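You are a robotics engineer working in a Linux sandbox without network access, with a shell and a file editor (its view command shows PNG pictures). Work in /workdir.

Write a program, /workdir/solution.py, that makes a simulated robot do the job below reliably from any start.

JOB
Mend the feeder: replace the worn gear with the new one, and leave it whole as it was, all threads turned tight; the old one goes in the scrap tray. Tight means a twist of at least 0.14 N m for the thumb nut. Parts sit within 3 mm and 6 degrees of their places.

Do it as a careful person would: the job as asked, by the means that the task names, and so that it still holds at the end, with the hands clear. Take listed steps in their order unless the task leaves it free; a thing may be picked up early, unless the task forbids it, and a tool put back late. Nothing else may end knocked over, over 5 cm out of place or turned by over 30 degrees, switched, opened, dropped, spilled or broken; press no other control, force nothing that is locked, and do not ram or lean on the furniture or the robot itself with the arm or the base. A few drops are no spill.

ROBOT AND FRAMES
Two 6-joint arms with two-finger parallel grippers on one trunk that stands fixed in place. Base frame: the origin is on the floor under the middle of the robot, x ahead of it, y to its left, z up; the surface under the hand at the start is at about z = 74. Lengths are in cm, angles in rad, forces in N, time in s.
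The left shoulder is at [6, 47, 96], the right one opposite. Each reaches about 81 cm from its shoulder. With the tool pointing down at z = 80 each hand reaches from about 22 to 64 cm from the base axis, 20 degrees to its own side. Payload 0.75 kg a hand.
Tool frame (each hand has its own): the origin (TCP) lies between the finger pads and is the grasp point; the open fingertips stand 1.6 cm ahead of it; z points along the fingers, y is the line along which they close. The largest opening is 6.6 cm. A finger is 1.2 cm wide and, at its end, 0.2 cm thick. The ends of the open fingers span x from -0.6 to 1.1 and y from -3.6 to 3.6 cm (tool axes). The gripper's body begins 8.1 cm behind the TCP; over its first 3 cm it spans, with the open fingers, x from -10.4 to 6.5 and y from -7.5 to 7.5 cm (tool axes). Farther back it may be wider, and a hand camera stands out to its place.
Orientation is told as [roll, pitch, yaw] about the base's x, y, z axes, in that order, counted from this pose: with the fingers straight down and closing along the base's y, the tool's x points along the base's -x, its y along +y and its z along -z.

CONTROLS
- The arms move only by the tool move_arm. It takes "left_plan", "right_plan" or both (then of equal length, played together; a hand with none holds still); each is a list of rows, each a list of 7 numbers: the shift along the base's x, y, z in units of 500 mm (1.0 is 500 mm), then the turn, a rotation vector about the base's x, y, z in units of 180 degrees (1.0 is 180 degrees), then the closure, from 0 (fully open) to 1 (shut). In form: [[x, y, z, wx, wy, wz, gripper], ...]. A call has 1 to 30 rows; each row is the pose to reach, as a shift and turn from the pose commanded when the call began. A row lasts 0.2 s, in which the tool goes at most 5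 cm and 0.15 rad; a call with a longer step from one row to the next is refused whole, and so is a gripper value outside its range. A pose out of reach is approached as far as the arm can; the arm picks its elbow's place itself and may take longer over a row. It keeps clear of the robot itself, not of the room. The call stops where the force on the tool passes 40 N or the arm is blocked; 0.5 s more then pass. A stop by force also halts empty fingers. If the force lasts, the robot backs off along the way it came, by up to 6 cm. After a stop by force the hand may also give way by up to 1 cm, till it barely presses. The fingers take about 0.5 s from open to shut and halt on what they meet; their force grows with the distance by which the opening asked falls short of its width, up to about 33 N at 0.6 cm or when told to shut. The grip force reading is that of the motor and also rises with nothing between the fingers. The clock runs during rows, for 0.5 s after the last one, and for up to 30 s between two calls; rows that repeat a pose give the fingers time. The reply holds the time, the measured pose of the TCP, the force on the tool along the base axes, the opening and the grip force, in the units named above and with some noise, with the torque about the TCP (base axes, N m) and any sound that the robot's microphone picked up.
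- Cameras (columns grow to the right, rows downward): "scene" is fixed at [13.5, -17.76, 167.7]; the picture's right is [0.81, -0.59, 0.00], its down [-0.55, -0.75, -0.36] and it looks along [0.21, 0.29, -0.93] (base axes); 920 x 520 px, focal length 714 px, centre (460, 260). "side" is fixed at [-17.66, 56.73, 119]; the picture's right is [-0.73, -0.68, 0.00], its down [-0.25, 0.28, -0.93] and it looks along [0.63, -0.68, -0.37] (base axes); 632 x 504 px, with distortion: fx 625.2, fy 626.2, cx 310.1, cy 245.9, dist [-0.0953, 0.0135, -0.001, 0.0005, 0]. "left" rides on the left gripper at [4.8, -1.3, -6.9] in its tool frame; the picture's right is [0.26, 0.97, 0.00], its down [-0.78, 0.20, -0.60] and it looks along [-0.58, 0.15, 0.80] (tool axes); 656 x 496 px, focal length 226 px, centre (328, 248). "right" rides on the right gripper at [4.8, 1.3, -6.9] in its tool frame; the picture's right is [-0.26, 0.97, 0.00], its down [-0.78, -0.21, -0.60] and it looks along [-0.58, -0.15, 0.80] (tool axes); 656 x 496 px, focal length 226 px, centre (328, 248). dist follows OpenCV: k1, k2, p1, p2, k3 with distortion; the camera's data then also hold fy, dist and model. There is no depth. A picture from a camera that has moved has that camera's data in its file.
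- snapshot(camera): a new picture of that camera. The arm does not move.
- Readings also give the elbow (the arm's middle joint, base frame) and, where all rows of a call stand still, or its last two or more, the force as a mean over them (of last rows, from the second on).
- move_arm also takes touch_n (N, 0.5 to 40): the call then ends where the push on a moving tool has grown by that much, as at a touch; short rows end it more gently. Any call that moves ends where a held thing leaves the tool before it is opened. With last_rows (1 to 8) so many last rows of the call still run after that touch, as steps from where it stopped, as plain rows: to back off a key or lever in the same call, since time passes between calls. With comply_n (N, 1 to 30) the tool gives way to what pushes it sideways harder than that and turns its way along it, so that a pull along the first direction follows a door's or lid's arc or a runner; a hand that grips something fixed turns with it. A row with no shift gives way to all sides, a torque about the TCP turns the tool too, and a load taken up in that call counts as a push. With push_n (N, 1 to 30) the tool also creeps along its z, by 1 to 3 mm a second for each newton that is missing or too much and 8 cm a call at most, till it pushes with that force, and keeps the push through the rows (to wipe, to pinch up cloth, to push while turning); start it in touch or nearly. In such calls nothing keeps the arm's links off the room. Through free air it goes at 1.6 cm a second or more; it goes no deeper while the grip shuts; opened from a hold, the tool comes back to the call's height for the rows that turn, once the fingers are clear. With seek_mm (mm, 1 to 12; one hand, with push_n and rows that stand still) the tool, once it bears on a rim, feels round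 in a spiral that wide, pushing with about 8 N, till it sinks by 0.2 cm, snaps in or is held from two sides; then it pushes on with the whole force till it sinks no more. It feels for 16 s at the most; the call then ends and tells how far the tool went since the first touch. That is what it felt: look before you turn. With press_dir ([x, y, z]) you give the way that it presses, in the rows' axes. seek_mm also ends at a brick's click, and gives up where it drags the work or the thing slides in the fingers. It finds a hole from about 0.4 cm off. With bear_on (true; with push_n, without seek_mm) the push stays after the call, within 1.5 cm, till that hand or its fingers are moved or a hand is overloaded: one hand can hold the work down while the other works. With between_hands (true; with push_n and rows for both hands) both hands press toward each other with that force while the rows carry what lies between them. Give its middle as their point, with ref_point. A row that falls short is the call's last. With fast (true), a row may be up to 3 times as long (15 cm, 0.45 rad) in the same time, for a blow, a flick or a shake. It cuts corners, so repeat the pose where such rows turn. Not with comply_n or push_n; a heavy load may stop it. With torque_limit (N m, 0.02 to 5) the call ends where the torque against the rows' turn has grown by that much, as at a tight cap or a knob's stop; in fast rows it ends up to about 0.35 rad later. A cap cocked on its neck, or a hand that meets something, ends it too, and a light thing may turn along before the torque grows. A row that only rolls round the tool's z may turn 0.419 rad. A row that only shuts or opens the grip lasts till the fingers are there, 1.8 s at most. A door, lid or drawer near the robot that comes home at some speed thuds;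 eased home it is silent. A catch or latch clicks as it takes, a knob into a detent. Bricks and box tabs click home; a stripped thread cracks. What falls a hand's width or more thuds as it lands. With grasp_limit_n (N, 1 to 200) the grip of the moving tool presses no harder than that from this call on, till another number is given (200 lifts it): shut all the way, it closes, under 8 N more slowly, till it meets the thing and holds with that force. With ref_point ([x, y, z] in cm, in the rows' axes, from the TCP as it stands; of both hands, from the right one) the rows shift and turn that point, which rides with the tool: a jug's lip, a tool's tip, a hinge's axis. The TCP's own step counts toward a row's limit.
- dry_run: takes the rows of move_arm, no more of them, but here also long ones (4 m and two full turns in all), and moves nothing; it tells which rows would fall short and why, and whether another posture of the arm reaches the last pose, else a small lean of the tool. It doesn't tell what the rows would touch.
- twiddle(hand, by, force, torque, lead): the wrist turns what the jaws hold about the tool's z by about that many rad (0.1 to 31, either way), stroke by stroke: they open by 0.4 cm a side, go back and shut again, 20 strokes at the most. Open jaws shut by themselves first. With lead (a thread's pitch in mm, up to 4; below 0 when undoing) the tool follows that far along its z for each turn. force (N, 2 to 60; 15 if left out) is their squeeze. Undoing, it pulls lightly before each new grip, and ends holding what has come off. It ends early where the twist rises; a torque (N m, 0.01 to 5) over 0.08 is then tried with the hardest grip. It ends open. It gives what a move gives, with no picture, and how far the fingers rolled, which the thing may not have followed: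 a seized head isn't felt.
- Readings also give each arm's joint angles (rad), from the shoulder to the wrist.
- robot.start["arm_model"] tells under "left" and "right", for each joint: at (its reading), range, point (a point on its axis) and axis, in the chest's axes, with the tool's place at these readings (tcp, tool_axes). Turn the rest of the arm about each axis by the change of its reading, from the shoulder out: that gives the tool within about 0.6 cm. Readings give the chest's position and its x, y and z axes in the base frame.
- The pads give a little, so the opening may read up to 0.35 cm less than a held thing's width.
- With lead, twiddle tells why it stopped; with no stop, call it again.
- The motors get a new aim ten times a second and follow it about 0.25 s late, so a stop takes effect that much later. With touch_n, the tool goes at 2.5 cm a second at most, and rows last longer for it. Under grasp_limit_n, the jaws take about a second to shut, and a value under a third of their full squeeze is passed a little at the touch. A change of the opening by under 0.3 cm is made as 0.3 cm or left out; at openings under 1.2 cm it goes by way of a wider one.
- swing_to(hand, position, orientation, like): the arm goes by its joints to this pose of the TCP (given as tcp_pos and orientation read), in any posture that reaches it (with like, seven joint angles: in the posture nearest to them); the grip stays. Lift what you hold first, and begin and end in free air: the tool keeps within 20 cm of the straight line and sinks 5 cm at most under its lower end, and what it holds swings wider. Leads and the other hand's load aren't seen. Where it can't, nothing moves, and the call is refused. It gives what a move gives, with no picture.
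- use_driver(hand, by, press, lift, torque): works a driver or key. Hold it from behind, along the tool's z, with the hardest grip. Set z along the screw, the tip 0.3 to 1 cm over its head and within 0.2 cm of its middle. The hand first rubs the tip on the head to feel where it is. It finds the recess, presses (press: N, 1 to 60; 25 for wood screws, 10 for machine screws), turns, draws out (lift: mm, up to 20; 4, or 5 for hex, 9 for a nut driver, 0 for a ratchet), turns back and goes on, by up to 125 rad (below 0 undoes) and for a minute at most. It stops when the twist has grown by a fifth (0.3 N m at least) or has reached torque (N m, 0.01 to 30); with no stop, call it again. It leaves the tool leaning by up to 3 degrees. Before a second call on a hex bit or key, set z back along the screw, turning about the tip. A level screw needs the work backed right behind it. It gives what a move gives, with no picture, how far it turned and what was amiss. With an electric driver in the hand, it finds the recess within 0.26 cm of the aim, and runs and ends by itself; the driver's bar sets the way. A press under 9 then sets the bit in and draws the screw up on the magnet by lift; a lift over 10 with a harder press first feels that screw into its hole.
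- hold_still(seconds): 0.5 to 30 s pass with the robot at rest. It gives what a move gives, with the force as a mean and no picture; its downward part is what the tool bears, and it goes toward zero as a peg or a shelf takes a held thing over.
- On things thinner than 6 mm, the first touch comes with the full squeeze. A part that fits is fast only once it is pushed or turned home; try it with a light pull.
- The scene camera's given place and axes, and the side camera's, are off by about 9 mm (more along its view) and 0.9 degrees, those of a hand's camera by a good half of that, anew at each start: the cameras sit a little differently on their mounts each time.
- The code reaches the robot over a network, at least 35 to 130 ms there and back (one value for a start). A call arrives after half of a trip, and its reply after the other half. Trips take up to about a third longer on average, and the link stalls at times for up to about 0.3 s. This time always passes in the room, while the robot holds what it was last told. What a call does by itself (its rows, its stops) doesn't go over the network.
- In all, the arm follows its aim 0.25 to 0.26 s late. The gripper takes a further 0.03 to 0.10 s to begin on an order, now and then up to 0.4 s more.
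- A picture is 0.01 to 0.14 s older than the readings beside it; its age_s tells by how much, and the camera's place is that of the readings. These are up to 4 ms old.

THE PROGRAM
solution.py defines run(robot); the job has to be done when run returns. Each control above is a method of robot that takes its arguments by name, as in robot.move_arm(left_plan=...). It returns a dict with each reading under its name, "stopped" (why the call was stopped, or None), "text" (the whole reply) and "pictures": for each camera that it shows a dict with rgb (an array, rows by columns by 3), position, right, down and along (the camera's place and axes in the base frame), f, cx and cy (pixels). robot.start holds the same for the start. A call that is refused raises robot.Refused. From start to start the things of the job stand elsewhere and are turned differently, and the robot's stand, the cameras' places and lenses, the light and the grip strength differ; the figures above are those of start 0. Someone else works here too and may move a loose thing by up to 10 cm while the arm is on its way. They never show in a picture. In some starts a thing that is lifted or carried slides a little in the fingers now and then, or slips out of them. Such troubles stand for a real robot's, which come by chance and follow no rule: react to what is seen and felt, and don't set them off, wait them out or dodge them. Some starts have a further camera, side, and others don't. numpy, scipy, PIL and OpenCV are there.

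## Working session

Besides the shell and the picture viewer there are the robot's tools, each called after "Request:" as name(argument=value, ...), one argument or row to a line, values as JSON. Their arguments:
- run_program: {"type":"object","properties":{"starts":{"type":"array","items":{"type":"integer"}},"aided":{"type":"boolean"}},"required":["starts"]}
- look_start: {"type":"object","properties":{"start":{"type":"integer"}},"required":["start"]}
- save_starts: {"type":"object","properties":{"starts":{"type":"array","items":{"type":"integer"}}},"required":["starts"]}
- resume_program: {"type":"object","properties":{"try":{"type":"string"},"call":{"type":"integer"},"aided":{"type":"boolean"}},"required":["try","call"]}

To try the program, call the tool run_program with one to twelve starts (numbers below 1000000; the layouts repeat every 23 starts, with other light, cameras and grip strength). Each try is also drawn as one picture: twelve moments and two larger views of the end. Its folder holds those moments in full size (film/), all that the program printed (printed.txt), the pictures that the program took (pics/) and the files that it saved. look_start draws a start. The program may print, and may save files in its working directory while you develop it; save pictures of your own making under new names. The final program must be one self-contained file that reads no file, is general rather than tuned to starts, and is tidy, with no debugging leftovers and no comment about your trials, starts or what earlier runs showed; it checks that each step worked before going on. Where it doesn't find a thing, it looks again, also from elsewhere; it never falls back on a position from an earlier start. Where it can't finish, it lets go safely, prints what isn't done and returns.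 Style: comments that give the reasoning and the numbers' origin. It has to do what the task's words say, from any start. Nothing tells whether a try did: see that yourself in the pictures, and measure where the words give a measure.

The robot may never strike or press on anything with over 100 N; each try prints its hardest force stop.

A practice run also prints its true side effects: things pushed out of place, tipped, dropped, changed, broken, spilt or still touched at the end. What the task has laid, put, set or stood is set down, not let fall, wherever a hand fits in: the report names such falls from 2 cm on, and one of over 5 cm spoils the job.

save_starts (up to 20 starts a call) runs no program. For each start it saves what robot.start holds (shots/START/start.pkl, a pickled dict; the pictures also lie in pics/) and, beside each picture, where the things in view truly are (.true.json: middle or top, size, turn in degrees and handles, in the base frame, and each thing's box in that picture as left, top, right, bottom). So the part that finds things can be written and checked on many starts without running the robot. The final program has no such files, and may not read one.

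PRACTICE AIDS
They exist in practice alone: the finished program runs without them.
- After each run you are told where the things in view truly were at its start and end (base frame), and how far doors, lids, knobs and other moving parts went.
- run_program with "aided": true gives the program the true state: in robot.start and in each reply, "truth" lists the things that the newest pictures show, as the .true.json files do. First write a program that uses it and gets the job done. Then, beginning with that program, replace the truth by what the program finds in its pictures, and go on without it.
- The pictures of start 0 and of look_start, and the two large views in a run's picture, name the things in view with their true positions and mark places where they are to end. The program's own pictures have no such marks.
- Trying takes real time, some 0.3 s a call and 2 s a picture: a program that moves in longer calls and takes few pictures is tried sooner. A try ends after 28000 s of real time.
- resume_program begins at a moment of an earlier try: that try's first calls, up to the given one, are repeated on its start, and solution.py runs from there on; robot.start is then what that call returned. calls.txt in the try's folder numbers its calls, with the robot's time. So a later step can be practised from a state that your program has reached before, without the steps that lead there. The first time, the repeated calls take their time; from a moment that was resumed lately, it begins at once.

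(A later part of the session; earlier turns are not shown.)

View /workdir/v/t8.png

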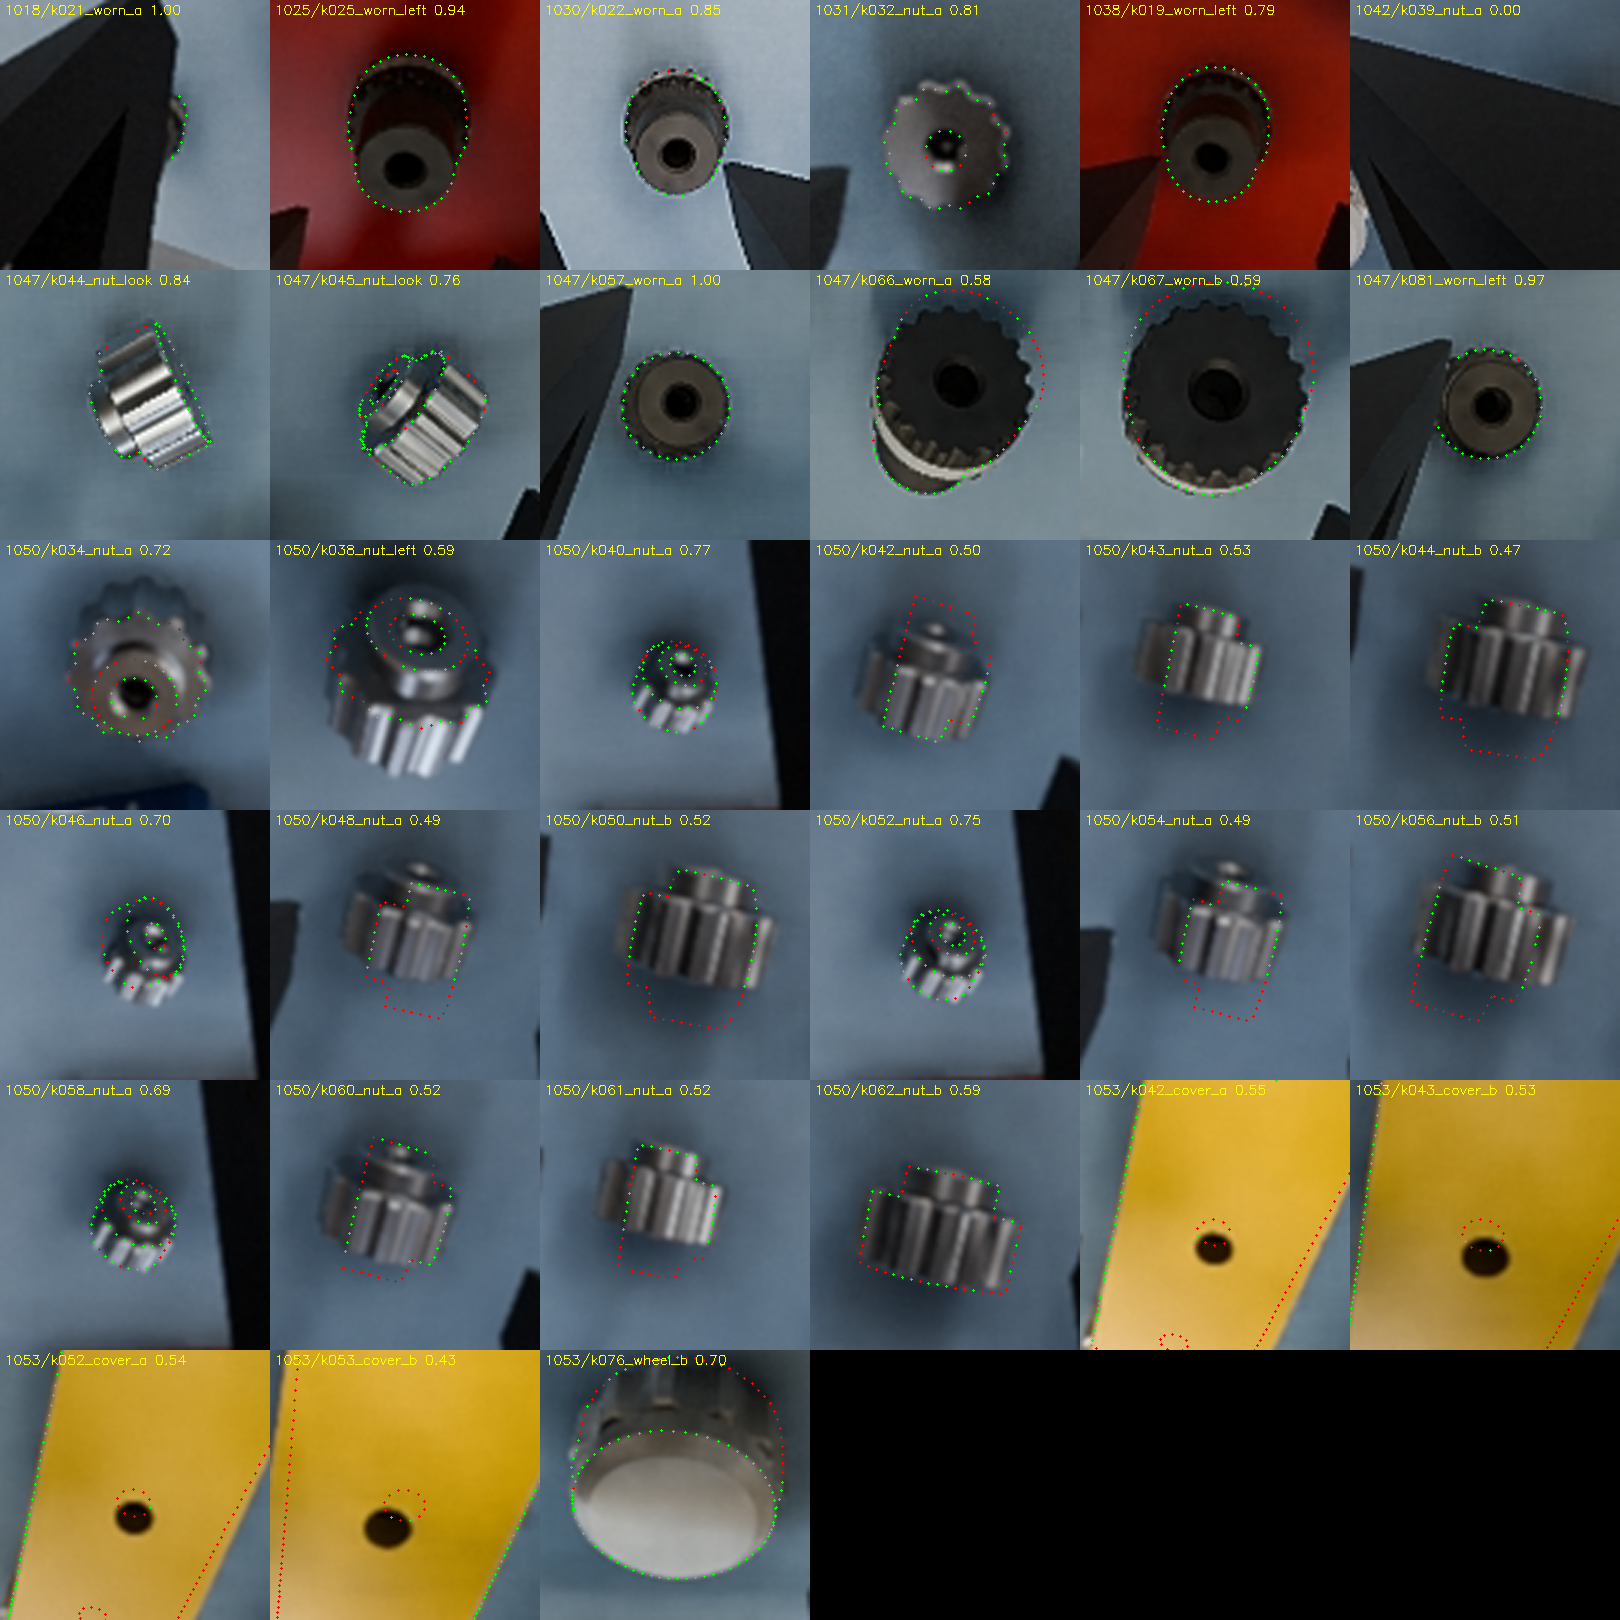

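```bash
cd /workdir; wc -l src/*; cat src/00_dbg.py src/10_geometry.py src/20_models.py
```

```text
   49 src/00_dbg.py
  148 src/10_geometry.py
   95 src/20_models.py
  285 src/30_vision.py
   39 src/35_bench.py
  406 src/40_hand.py
  657 src/50_job.py
 1679 total
import pickle as _pk, numpy as _np
_np.set_printoptions(precision=2, suppress=True, linewidth=200)
_LOGF = open('log.txt', 'w') if __name__ != '__main__' and not globals().get('OFFLINE') else None
def LOG(*a):
    s = ' '.join(f'{x:.2f}' if isinstance(x, (float, _np.floating)) else str(x) for x in a)
    if _LOGF: _LOGF.write(s + '\n'); _LOGF.flush()
    else: print(s)
_N = [0]; _J = {}
NAMES = dict(wheel='feed wheel', nut='thumb nut', cover='feeder cover', worn='worn gear', new='new gear', tray='scrap tray')
def TRUE(rep, name):
    for t in rep.get('truth', []):
        if t['name'] == name: return t
def KEEP(tag, view, hand=None, **kw):
    _N[0] += 1; job = _J['job']
    d = dict(jpg=cv2.imencode('.png', view.rgb.astype('u1'))[1], f=view.f, centre=view.centre, cam=(view.pose.p, view.pose.R), truth=_J.get('truth'))
    if getattr(job, 'feeder', None) is not None:
        d.update(F=(job.feeder.p, job.feeder.R), on=list(job.mounted), loose={k: (v.p, v.R) for k, v in job.loose.items()})
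    if hand is not None:
        d.update(side=hand.side, tool=(hand.pose.p, hand.pose.R), width=hand.width, held=hand.held, q=hand.q, error=hand.error,
                 grip=None if hand.grip is None else (hand.grip.p, hand.grip.R))
    for k, v in kw.items(): d[k] = (v.p, v.R) if hasattr(v, 'R') else v
    _pk.dump(d, open(f'k{_N[0]:03d}_{tag}.pkl', 'wb'))
    LOG(f'PIC k{_N[0]:03d}_{tag}')
def TRUTH(name, pose):
    t = TRUE(dict(truth=_J.get('truth') or []), NAMES[name]); job = _J['job']
    if t and 'centre' in t and 'F0' in _J:
        h = dict(wheel=.8, nut=.69, cover=.4, worn=.99, new=.99)[name]
        c = _np.array(t['centre']) - _J['F0']
        LOG('      TRUE', name, c - [0, 0, h], 'est-true', pose @ [0, 0, h] - job.feeder.p - c, 'yaw', t['yaw'], 'tilt', t['tilt'], 'est tilt', pose.tilt / DEG)
class SPY:
    def __init__(self, robot):
        self.robot, self.start, self.Refused, self.n = robot, robot.start, robot.Refused, 0
        t = TRUE(robot.start, 'feed wheel')
        if t: _J['F0'] = _np.array([round(t['centre'][0]), round(t['centre'][1]), 74.0])
    def __getattr__(self, name):
        def call(**kw):
            r = getattr(self.robot, name)(**kw); self.n += 1; _J['n'] = self.n
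            if name == 'snapshot': _J['truth'] = r.get('truth')
            return r
        return call
def NOTE(hand, reply):
    x = [l for l in reply['text'].split('\n') if l.strip() and not l.startswith(('left', 'right', 'chest', 'time', 'stops so far'))]
    if x or reply['stopped']: LOG('NOTE', _J.get('n'), hand.side, reply['stopped'], x)
def STATE(hand, tag, goal=None):
    P = hand.pose @ hand.grip if hand.held else hand.pose @ Pose([0, 0, TIP], TOOL_DOWN)
    LOG(tag, f"#{_J.get('n')}", 'p', P.p - _J['job'].feeder.p, 'off', '' if goal is None else (P.p - goal @ hand.point)[:2], 'lean', (P.R[:2, 2] / DEG).round(1), f'B {hand.bearing:.1f}', 'F', hand.force[:2].round().astype(int),
        'tw', hand.twist, 'w', hand.width, 'q2', hand.q[2], 'lead', ((hand.command - hand.q) * 1000).round().astype(int))
def FAULT(name):
    return _J.get('fault', {}).get(name, _np.zeros(3))
import copy
import re
from collections import Counter, namedtuple
from functools import partial
from itertools import product
from operator import attrgetter, itemgetter

import cv2
import numpy as np
from scipy.ndimage import distance_transform_edt
from scipy.spatial import ConvexHull
from scipy.spatial.transform import Rotation

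DEG = np.pi / 180
UP = np.array([0.0, 0.0, 1.0])


# ---------------------------------------------------------------- geometry

def turn(vector):
    return Rotation.from_rotvec(np.array(vector, float)).as_matrix()


def length(vector):
    return float(np.linalg.norm(vector))


def unit(vector):
    return np.asarray(vector, float) / max(length(vector), 1e-9)


def beyond(vector, band):
    """What is left of a vector when it is shortened by `band`."""
    return unit(vector) * max(length(vector) - band, 0)


def wrap(angle, period=2 * np.pi):
    return (angle + period / 2) % period - period / 2


def turn_onto(a, b):
    """The least rotation that takes direction a to direction b."""
    axis = np.cross(a, b) + [0, 1e-8, 0]
    return turn(unit(axis) * np.arctan2(length(axis), np.dot(a, b)))


class Pose:
    """A rigid placement. A twist is (shift, rotation vector about the pose's own origin)."""

    def __init__(self, p=(0, 0, 0), R=np.eye(3)):
        self.p, self.R = np.array(p, float), np.array(R, float)

    def __matmul__(self, other):
        if isinstance(other, Pose):
            return Pose(self.R @ other.p + self.p, self.R @ other.R)
        return np.asarray(other, float) @ self.R.T + self.p

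    def inv(self):
        return Pose(-self.R.T @ self.p, self.R.T)

    def plus(self, twist):
        return Pose(self.p + twist[:3], turn(twist[3:]) @ self.R)

    def minus(self, other):
        return np.r_[self.p - other.p, Rotation.from_matrix(self.R @ other.R.T).as_rotvec()]

    def shifted(self, shift):
        return Pose(self.p + shift, self.R)

    def turned(self, R, point):
        """Rotated by R about a point that is given in the pose's own frame."""
        return Pose(self @ point - R @ self.R @ point, R @ self.R)

    @property
    def yaw(self):
        return np.arctan2(-self.R[0, 1], self.R[1, 1])

    @property
    def tilt(self):
        return np.arccos(np.clip(self.R[2, 2], -1, 1))


def angle_between(a, b):
    return np.arccos(np.clip(unit(a) @ unit(b), -1, 1))


def upright(p, yaw=0.0):
    return Pose(p, turn(UP * yaw))


TOOL_DOWN = np.diag([-1.0, 1.0, -1.0])     # the pose from which orientations are counted


def pointing_down(p, yaw=0.0):
    return Pose(p, turn(UP * yaw) @ TOOL_DOWN)


class Solid:
    """A convex piece of one stuff. Only outlines of pieces that are `sharp` are fitted."""

    def __init__(self, stuff, points, sharp=True):
        self.stuff, self.points, self.sharp = stuff, np.array(points, float), sharp
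        faces = ConvexHull(self.points).equations
        self.faces = faces[np.unique(faces.round(4), axis=0, return_index=True)[1]]

    def entry(self, origin, rays):
        """How far along each ray the piece is met; inf where it is missed."""
        slope = rays @ self.faces[:, :3].T
        slope[slope == 0] = 1e-12
        t = -(self.faces[:, :3] @ origin + self.faces[:, 3]) / slope
        near = np.where(slope < 0, t, -np.inf).max(1)
        far = np.where(slope > 0, t, np.inf).min(1)
        return np.where((near < far) & (near > 0), near, np.inf)

    def gap(self, points):
        """How far the nearest of these points is from the piece, at least."""
        return (points @ self.faces[:, :3].T + self.faces[:, 3]).max(1).min()


class Ring:
    """A rim that shows within an outline, on a face that looks up (1) or down (-1); it may have twelve lobes this high."""

    def __init__(self, radius, z, y=0.0, lobes=0.0, looks=1):
        self.centre, self.radius, self.lobes, self.looks = np.array([0.0, y, z]), radius, lobes, looks

    def points(self, count, lobed):
        a = np.linspace(0, 2 * np.pi, count, endpoint=False)
        radii = self.radius + lobed * self.lobes * np.cos(12 * a)
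        return self.centre + radii[:, None] * np.c_[np.cos(a), np.sin(a), 0 * a]


def box(x, y, z, chamfer=0.0):
    """Corners of a box; x, y, z are ranges, or half sizes where they are single numbers."""
    spans = [(-s, s) if np.isscalar(s) else s for s in (x, y, z)]
    points = []
    for ends in np.ndindex(2, 2, 2):
        corner = np.array([span[end] for span, end in zip(spans, ends)], float)
        inward = chamfer * (1 - 2 * np.array(ends))
        points += [corner + inward * (1 - axis) for axis in np.eye(3)] if chamfer else [corner]
    return points


def lathe(profile, x=0.0, y=0.0, sides=24):
    """Corners of a round piece with a profile of (radius, z); the facets straddle the circle."""
    a = np.arange(sides) * 2 * np.pi / sides
    grow = 1 + (np.pi / sides) ** 2 / 3
    return np.concatenate([np.c_[x + grow * r * np.cos(a), y + grow * r * np.sin(a), np.full(sides, z)]
                           for r, z in profile])


# ---------------------------------------------------------------- the things
# Sizes are in cm, measured in close pictures. Each body has its origin in the middle of its foot.
# The feeder's origin is on its shaft; the stud for the nut is on its -y side.

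BENCH = 74.0
FLOOR = 0.4     # of the tray and of the dish, over the bench
POST = 3.3      # from the shaft to the two posts that bear the cover
TIP = 1.6       # the fingertips stand this far ahead of the TCP

FRAME = [Solid('blue', box(3.2, 3.2, (0, 2.1), 0.27)),
         Solid('blue', box(1.17, 5.41, (0, 0.41))),
         Solid('motor', box(2.0, 2.0, (2.1, 4.4), 0.2), sharp=False),
         Solid('red', box(2.285, 4.185, (4.4, 4.99), 0.125)),
         Solid('red', lathe([(0.56, 5), (0.56, 7.19)], y=POST, sides=16)),
         Solid('red', lathe([(0.56, 5), (0.56, 7.19)], y=-POST, sides=16)),
         Solid('lever', box((-4.49, 1.5), (2.06, 2.64), (5.15, 5.5))),
         Solid('idler', lathe([(0.65, 5.2), (0.65, 6.3)], y=1.9, sides=12), sharp=False),
         Solid('tube', box((1.2, 3.6), (0.7, 1.5), (5.0, 5.9)), sharp=False),
         Solid('steel', lathe([(0.25, 5.0), (0.25, 9.15), (0.1, 9.45)], sides=12), sharp=False),
         Solid('steel', lathe([(0.24, 7.2), (0.24, 8.77), (0.1, 8.97)], y=-POST, sides=12), sharp=False),
         Solid('steel', lathe([(0.24, 7.2), (0.24, 7.7), (0.1, 7.9)], y=POST, sides=12), sharp=False)]

MODEL = dict(
    wheel=[Solid('white', lathe([(1.55, 0), (1.55, 0.9)])),
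           Solid('white', lathe([(1.46, 0.9), (1.46, 1.42), (1.28, 1.6)])), Ring(1.46, 1.42),
           Ring(1.53, 0, lobes=0.07, looks=-1)] + 3 * [Ring(0.29, 0, looks=-1)],   # the bore tells most, so it counts thrice
    nut=[Solid('metal', lathe([(0.65, 0), (0.65, 0.42)])),
         Solid('metal', lathe([(1.06, 0.42), (1.06, 1.4)])), Ring(0.345, 1.4), Ring(1.015, 1.4, lobes=0.05),
         Ring(0.345, 0, looks=-1), Ring(0.63, 0, looks=-1), Ring(1.015, 0.42, lobes=0.05, looks=-1)],
    cover=[Solid('yellow', box(1.7, 4.2, (0, 0.8)))] + [Ring(0.295, 0.8, y) for y in (-POST, 0, POST)],
    worn=[Solid('iron', lathe([(1.015, 0), (1.015, 0.88)])), Solid('iron', lathe([(0.795, 0.88), (0.795, 1.98)]))],
    new=[Solid('brass', lathe([(1.0, 0.05), (1.0, 0.88)])),
         Solid('brass', lathe([(0.795, 0.88), (0.795, 1.95), (0.765, 2.0)])), Ring(0.344, 2.0), Ring(0.765, 2.0),
         Ring(0.344, 0, looks=-1)],
    tray=[Solid('red', box(5, 5, (0, FLOOR)))]
    + [Solid('red', box((4.6, 5), 5, (0, 2.2)) @ turn(UP * k * np.pi / 2)) for k in range(4)])

# seat: where the part's foot belongs on the feeder. entry: the tip of the pin that it goes on.
# rests: the height at which it lies when merely put on. tips: the fingertips' height over its foot.
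# width: what the fingers read on it. opening: room for them round it, short of the feeder's pieces.
Part = namedtuple('Part', 'title seat entry rests tips width opening')
PARTS = dict(wheel=Part('feed wheel', (0, 0, 8.4), 9.45, 8.5, 0.3, 3.07, 4.4),
             nut=Part('thumb nut', (0, -POST, 8.0), 8.97, 8.5, 0.5, 2.05, 3.2),
             cover=Part('cover', (0, 0, 7.2), 9.45, 7.2, 0.15, 3.32, 4.8),
             worn=Part('worn gear', (0, 0, 5.0), 9.45, 5.0, 1.3, 1.48, 2.6),
             new=Part('new gear', (0, 0, 5.0), 9.45, 5.0, 1.3, 1.48, 2.8))


def solids(model):
    return [piece for piece in model if isinstance(piece, Solid)]


def middle_of(model):
    return np.mean([piece.points.mean(0) for piece in solids(model)], axis=0)


# The tilts, in degrees, at which a fallen part can rest. A gear lies on its teeth or sinks 13 degrees onto its hub.
FALLEN = dict(wheel=(90, 180), nut=(90, 180), worn=(96, 180), new=(96, 180))


def lowest(name, pose):
    return min((pose @ piece.points)[:, 2].min() for piece in solids(MODEL[name]))


def grounded(name, R):
    """A part in this attitude that touches the ground, with its middle over the origin."""
    return Pose(-R @ middle_of(MODEL[name]) * [1, 1, 0] - UP * lowest(name, Pose(R=R)), R)


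def resting(name, tilt, heading):
    return grounded(name, turn(UP * heading) @ turn([0, tilt, 0]))


def fingers(opening):
    """Both fingers in the tool frame: the wedge at each tip, and the bulge behind it."""
    h, pieces = opening / 2, []
    for side in (1, -1):
        tip = [(x, h + y, TIP) for x in (-0.164, 0.825) for y in (0.002, 0.169)]
        back = [(-1.068, h + 0.245, -1), (1.52, h + 0.169, -1), (1.349, h + 1.303, -1), (-1.068, h + 1.303, -1)]
        rest = back + [(x, h + y, -5) for x in (-2.5, 2.4) for y in (0.3, 3.6)] + [(1.8, h + 3.0, -2.6)]
        pieces += [Solid('finger', np.array(tip + back) * [1, side, 1]),
                   Solid('finger', np.array(rest) * [1, side, 1], sharp=False)]
    return pieces


def gripper_points(opening):
    """Points on what may strike things: the fingers' backs, the camera, and the gripper body's face."""
    points = [(x, y, -8.1) for x in np.linspace(-10.4, 6.5, 12) for y in np.linspace(-7.5, 7.5, 11)]
    points += [(x, y, -5.4) for x in (3, 5, 7) for y in np.linspace(-3.3, 3.3, 5)]
    for back in np.linspace(0, 7, 11):
        y = opening / 2 + np.interp(back, [0, 2.6, 4.2, 6.6], [0.17, 1.3, 3.0, 3.6])
        points += [(0.3 + x * (0.5 + 0.3 * back), side * y, TIP - back) for x in (-1, 0, 1) for side in (-1, 1)]
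    return np.array(points)
```

```bash
cd /workdir; cat src/30_vision.py
```

```text
# ---------------------------------------------------------------- pictures

def ramp(value, zero, one):
    return np.clip((value - zero) / (one - zero), 0, 1)


def tint(rgb):
    """Blueness, greenness and log brightness: shade changes only the last."""
    r, g, b = np.moveaxis(rgb, -1, 0)
    total = r + g + b + 1
    return np.stack([(b - r) / total, (2 * g - r - b) / total, np.log(total)], -1)


class View:
    """A picture, and where its camera is believed to be (axes: right, down, along).

    `slopes` are its colour gradients; `colours` tell from 0 to 1 how much a pixel looks like each
    stuff that has a colour of its own. Grey and white things are known by their edges alone.
    """

    def __init__(self, picture):
        self.rgb = np.asarray(picture['rgb'], np.float32)
        self.f, self.centre = picture['f'], np.array([picture['cx'], picture['cy']]) - 0.5
        axes = np.array([picture['right'], picture['down'], picture['along']], float).T
        self.pose = Pose(picture['position'], Rotation.from_matrix(axes).as_matrix())
        self.size = np.array(self.rgb.shape[1::-1])
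        self.smooth = cv2.GaussianBlur(self.rgb, (0, 0), 1.0)
        self.slopes = [cv2.Sobel(self.smooth, -1, *way, ksize=1, scale=0.5) for way in ((1, 0), (0, 1))]
        r, g, b = np.moveaxis(self.smooth, -1, 0)
        total = r + g + b + 20
        self.colours = dict(
            yellow=ramp((g - b) / total, 0.03, 0.10) * ramp(g / (r + 1), 0.55, 0.68),
            red=ramp((r - g) / total, 0.08, 0.20) * ramp(g / (r + 1), 0.66, 0.52),
            blue=ramp((b - r) / total, 0.17, 0.28),
            brass=ramp((r - b) / total, 0.05, 0.14) * ramp(g / (r + 1), 0.45, 0.58),
            finger=ramp(self.smooth.max(-1), 85, 50))

    def project(self, points):
        q = self.pose.inv() @ points
        return self.centre + self.f * q[..., :2] / np.maximum(q[..., 2:], 0.5)

    def rays(self, pixels):
        xy = (np.asarray(pixels) - self.centre) / self.f
        return np.concatenate([xy, np.ones_like(xy[..., :1])], -1) @ self.pose.R.T

    def onto_level(self, point, z):
        """Where the line of sight through a point has this height."""
        ray = point - self.pose.p
        return self.pose.p + ray * (z - self.pose.p[2]) / min(ray[2], -1e-3)

    def inside(self, pixels, margin=5):
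        return ((pixels > margin) & (pixels < self.size - 1 - margin)).all(-1)

    def covered(self, bodies):
        """The pixels that these bodies take up, and two more all round."""
        mask = np.zeros(self.rgb.shape[:2], np.uint8)
        for model, pose in bodies:
            for piece in solids(model):
                if piece.points[:, 2].max() > FLOOR or piece.stuff == 'finger':
                    cv2.fillConvexPoly(mask, cv2.convexHull(self.project(pose @ piece.points).round().astype(np.int32)), 1)
        return cv2.dilate(mask, np.ones((5, 5))) > 0

    def without(self, bodies):
        """The same view, with the edges and colours of these bodies wiped out."""
        return self.only(~self.covered(bodies))

    def changed_since(self, earlier):
        """The same view with only what has changed. Grain makes up to 7 levels, the arms' shadows some more."""
        gain = np.median(self.smooth / (earlier.smooth + 1), axis=(0, 1))
        changed = np.linalg.norm(self.smooth - gain * earlier.smooth, axis=2) > 25
        return self.only(cv2.dilate(changed.astype(np.uint8), np.ones((5, 5))) > 0)

    def only(self, keep):
        view = copy.copy(self)
        view.slopes = [slope * keep[..., None] for slope in self.slopes]
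        view.colours = {stuff: colour * keep for stuff, colour in self.colours.items()}
        return view


class Outline:
    """The points of a body's outline that a view shows, with their normals in the picture.

    The outline of a convex piece is the hull of its projected corners. A point counts where
    the piece is the nearest thing just inside the line and other stuff lies just outside it.
    `others` are (model, pose) of whatever may hide the body or stand behind it. A `fine` outline
    has its points 3 px apart, not 5; from close by it shows the nut's lobes, and leaves out its
    flank, which is a mirror.
    """

    def __init__(self, view, model, pose, others=(), fine=True):
        own = solids(model)
        scene = [(piece, pose) for piece in own] + [(piece, at) for other, at in others for piece in solids(other)]
        stuffs = np.array([piece.stuff for piece, _ in scene] + ['air'])
        scale = view.f / length(pose.p - view.pose.p)
        facing = unit(pose.inv() @ view.pose.p)[2]
        step, close = 3.0 if fine else 5.0, fine and scale > 13 and abs(facing) > 0.5
        found = [self.of_solid(view, piece, pose, step, k) for k, piece in enumerate(own)
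                 if piece.sharp and not (close and piece.stuff == 'metal')]
        found += [self.of_ring(view, piece, pose, max(10, int(2 * np.pi * piece.radius * scale / step)), close)
                  for piece in model if isinstance(piece, Ring) and piece.radius * scale > 3 and piece.looks * facing > 0.2]
        owner, points, normals = (np.concatenate(column) for column in zip(*found))
        pixels = view.project(pose @ points)
        rays = view.rays(np.concatenate([pixels + s * normals for s in (-1.6, -0.3, 0.3, 1.6)]))
        depth = np.array([piece.entry(at.inv() @ view.pose.p, rays @ at.R) for piece, at in scene])
        nearest = depth.min(0).reshape(4, -1)
        first = np.where(np.isfinite(nearest), depth.argmin(0).reshape(4, -1), -1)
        edge = ((stuffs[first[0]] == stuffs[owner]) & (first[1] == owner) & (stuffs[first[2]] == stuffs[first[3]])
                & (stuffs[first[2]] != stuffs[owner]) & (stuffs[first[2]] != 'finger'))
        own_depth = (view.pose.inv() @ (pose @ points))[:, 2]
        ring = (owner < 0) & (first[1] < len(own)) & (nearest.min(0) > own_depth - 0.25)
        keep = np.where(owner < 0, ring, edge) & view.inside(pixels)
        self.points, self.pixels, self.normals = points[keep], pixels[keep], normals[keep]
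        self.stuff = np.where(owner < 0, 'ring', stuffs[owner])[keep]

    @staticmethod
    def of_solid(view, solid, pose, step, index):
        corners = view.project(pose @ solid.points)
        a = cv2.convexHull(corners.astype(np.float32), returnPoints=False)[:, 0]
        b = np.roll(a, -1)
        sides = corners[b] - corners[a]
        lengths = np.linalg.norm(sides, axis=1) + 1e-9
        ends = np.r_[0, np.cumsum(lengths)]
        along = np.arange(step / 2, ends[-1], np.clip(step, ends[-1] / 400, ends[-1] / 16))
        k = np.searchsorted(ends, along, side='right') - 1
        share = ((along - ends[k]) / lengths[k])[:, None]
        normals = sides[k][:, ::-1] * [1, -1] / lengths[k, None]
        normals *= np.sign(((corners[a[k]] - corners.mean(0)) * normals).sum(1))[:, None]
        points = solid.points[a[k]] * (1 - share) + solid.points[b[k]] * share
        return np.full(len(k), index), points, normals

    @staticmethod
    def of_ring(view, ring, pose, count, lobed):
        points = ring.points(4 * count, lobed)
        pixels = view.project(pose @ points)
        tangents = np.roll(pixels, -1, 0) - np.roll(pixels, 1, 0)
        normals = tangents[:, ::-1] * [1, -1] / (np.linalg.norm(tangents, axis=1, keepdims=True) + 1e-9)
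        normals *= np.sign(((pixels - pixels.mean(0)) * normals).sum(1))[:, None]
        return np.full(count, -1), points[::4], normals[::4]

    def edges(self, view, reach):
        """The colour step nearest to each point along its normal: offset (px), and whether there is one."""
        s = np.arange(-reach - 1.5, reach + 1.51, 0.5)
        profile = 0
        for aside in (-1, 0, 1):
            at = self.pixels + aside * self.normals[:, ::-1] * [1, -1]
            at = (at[:, None] + s[:, None] * self.normals[:, None]).astype(np.float32)
            profile = profile + cv2.remap(view.rgb, at[..., 0], at[..., 1], cv2.INTER_CUBIC,
                                          borderMode=cv2.BORDER_REPLICATE) / 3
        step, s = np.linalg.norm(profile[:, 3:] - profile[:, :-3], axis=2), s[:-3] + 0.75
        peak = (step[:, 1:-1] >= step[:, :-2]) & (step[:, 1:-1] > step[:, 2:]) & (step[:, 1:-1] > 12)
        merit = peak * np.minimum(step[:, 1:-1], 60) * np.exp(-0.5 * (s[1:-1] / reach) ** 2)
        i, j = np.arange(len(step)), merit.argmax(1) + 1
        before, here, after = step[i, j - 1], step[i, j], step[i, j + 1]
        return s[j] + 0.25 * (before - after) / np.minimum(before - 2 * here + after, -1e-3), peak.any(1)

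    def match(self, view, reach, outward=0.0, strict=0.0):
        """How well the outline fits at each shift of up to `reach` px: colour steps across it, and the stuff's
        own colour inside but not outside. Edges of 14 levels a pixel count in full; if `strict`, those that
        cross the outline count against it, so that a busy surface scores no more than a plain one."""
        def around(image, pixel):
            return cv2.getRectSubPix(image, (2 * reach + 1,) * 2, tuple(pixel))

        def strength(slopes, way):
            slope = cv2.addWeighted(slopes[0], way[0], slopes[1], way[1], 0)
            return np.sqrt(np.einsum('ijk,ijk->ij', slope, slope)) / 14

        score = np.zeros((2 * reach + 1,) * 2)
        for pixel, normal, stuff in zip(self.pixels + outward * self.normals, self.normals, self.stuff):
            slopes = [around(slope, pixel) for slope in view.slopes]
            step = strength(slopes, normal)
            if strict:
                along = strength(slopes, normal[::-1] * [1, -1])
                step = (step - strict * along) / np.maximum(np.hypot(step, along), 1)
            step = np.minimum(step, 1)
            if stuff in view.colours:
                colour = view.colours[stuff]
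                step = 0.4 * step + 0.6 * (around(colour, pixel - 2.2 * normal) - around(colour, pixel + 2.2 * normal))
            score += step
        return score / max(len(self.pixels), 8)


def search(view, model, poses, others, reach, strict=0.0):
    """The best of these poses when each may slide across the view by `reach` px, and its score."""
    best = (-1.0, poses[0])
    for pose in poses:
        score = Outline(view, model, pose, others, fine=False).match(view, reach, strict=strict)
        v, u = np.unravel_index(score.argmax(), score.shape)
        if score[v, u] > best[0]:
            middle = pose @ middle_of(model)
            ray = view.rays(view.project(middle) + [u - reach, v - reach])
            swing = Pose(R=turn_onto(middle - view.pose.p, ray))
            best = (score[v, u], Pose(view.pose.p) @ swing @ Pose(-view.pose.p) @ pose)
    return best[1], best[0]


class Fit:
    """A body's pose, drawn onto the edges in a view by robust least squares.

    `expected` and `spread` (a twist's standard deviations, or their covariance) hold what the
    picture leaves open. `share` is the part of the outline that found an edge within a pixel,
    `weight` what the picture tells about the twist (an inverse covariance).
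    """

    def __init__(self, view, model, start, expected, spread, others=(), reaches=(4, 3, 2, 1.5)):
        spread = np.asarray(spread, float)
        prior = np.linalg.inv(spread if spread.ndim == 2 else np.diag(spread ** 2))
        self.pose, self.share, self.count, self.missing, self.weight = start, 0.0, 0, 0, np.zeros((6, 6))
        for reach in reaches:
            outline = Outline(view, model, self.pose, others)
            if len(outline.points) < 8:
                self.share = 0.0
                return
            offsets, there = outline.edges(view, reach)
            edges = outline.pixels + offsets[:, None] * outline.normals

            def misses(pose):
                return ((view.project(pose @ outline.points) - edges) * outline.normals).sum(1)

            for _ in range(4):
                miss = misses(self.pose)
                slope = np.array([misses(self.pose.plus(e)) - miss for e in 1e-4 * np.eye(6)]).T / 1e-4
                # Neighbouring points err alike, so each counts as good to one pixel only.
                weights = there / (1 + (miss / (0.4 * reach)) ** 2)
                self.weight = slope.T @ (weights[:, None] * slope)
                pull = slope.T @ (weights * miss) + prior @ self.pose.minus(expected)
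                self.pose = self.pose.plus(-np.linalg.solve(self.weight + prior, pull))
            good = there & (np.abs(misses(self.pose)) < 1.0)
            self.share, self.count, self.missing = good.mean(), int(good.sum()), int((~good).sum())


def fit_part(view, name, starts, expected, spread, others):
    """The best fit of a part from these starts. Lobes are tried at three turns within their pitch."""
    lobed = name == 'nut' or name == 'wheel' and expected.tilt > 1
    spins = [upright([0, 0, 0], angle * DEG) for angle in ((0, -10, 10) if lobed else (0,))]
    return max((Fit(view, MODEL[name], start @ spin, expected @ spin, spread, others) for start in starts for spin in spins),
               key=attrgetter('share'))


def make_out(view, name, expected, others, reach):
    """How a loose thing lies, near its expected place: its pose, and how well that matches."""
    model, middle, tries = MODEL[name], middle_of(MODEL[name]), []
    ground = Pose([*(expected @ middle)[:2], lowest(name, expected)])
    for tilt in (0, *FALLEN.get(name, ())):
        lying = 0 < tilt < 180
        spins = range(0, 360, 20) if lying else (0,) if name in FALLEN else range(-12, 13, 6)
        rests = [ground @ resting(name, tilt * DEG, expected.yaw + spin * DEG) for spin in spins]
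        found = [(*search(view, model, [rest], others, reach, strict=1), rest) for rest in rests]
        for start, score, rest in sorted(found, key=itemgetter(1))[-4:]:
            rest = rest.shifted((start @ middle - rest @ middle) * [1, 1, 0])
            fit = fit_part(view, name, [start], rest, [2, 2, 0.1] + [0.1 if lying else 0.01] * 2 + [0.2], others)
            heading = np.arctan2(*fit.pose.R[1::-1, 2]) if lying else expected.yaw if name in FALLEN else fit.pose.yaw
            rest = resting(name, tilt * DEG, heading)
            outline = Outline(view, model, fit.pose, others)
            match = outline.match(view, 0, strict=1).max()
            tries.append((fit.count - fit.missing, score + fit.share, rest.shifted(fit.pose @ middle - rest @ middle)))
            LOG('   way', name, tilt, heading / DEG, score, fit.share, len(outline.points), match, outline.match(view, 0, strict=0.5).max(), outline.match(view, 0).max(), fit.pose @ middle, fit.pose.tilt / DEG)  #dbg
    _, merit, pose = max(tries, key=itemgetter(0))
    if _J.get('guided') and name in FALLEN and TRUE(dict(truth=_J['truth']), NAMES[name]):  #dbg
        _, merit, pose = min(tries, key=lambda t: abs(t[2].tilt / DEG - TRUE(dict(truth=_J['truth']), NAMES[name])['tilt']))  #dbg
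    return pose, merit


def scan(view, bench, model, rests, others, floor=0.0):
    """Every place on the bench where a body may be lying in one of these poses, as (merit, pose).

    The bench is gone over in tiles small enough for the outline to stay alike. The merit is the
    outline's match, less half the match 5 px farther out, which is high only amid clutter.
    """
    wiped, middle, found = view.without(others), middle_of(model), []
    step = max(int((view.pose.p[2] - BENCH) / 8 / Bench.CELL), 1)
    for tile in Bench.GRID[::step, ::step][bench.outside[::step, ::step] < 0.7 * step * Bench.CELL]:
        if not view.inside(view.project(tile)):
            continue
        reach = int(0.6 * step * Bench.CELL * view.f / length(tile - view.pose.p)) + 2
        pose, score = search(wiped, model, [Pose(tile) @ rest for rest in rests], (), reach)
        rest = min(rests, key=lambda rest: length(pose.minus(rest)[3:]))
        pose = rest.shifted(view.onto_level(pose @ middle, BENCH + floor + (rest @ middle)[2]) - rest @ middle)
        if score > 0.4 and bench.top[bench.cell(pose.p)]:
            pose = Fit(view, model, pose, pose, [1, 1, 0.02, 0.005, 0.005, 0.2], others).pose
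            outline = Outline(view, model, pose, others)
            merit = outline.match(wiped, 1).max() - 0.5 * max(outline.match(wiped, 0, outward=5).max(), 0)
            found.append((merit, pose))
    return found
```

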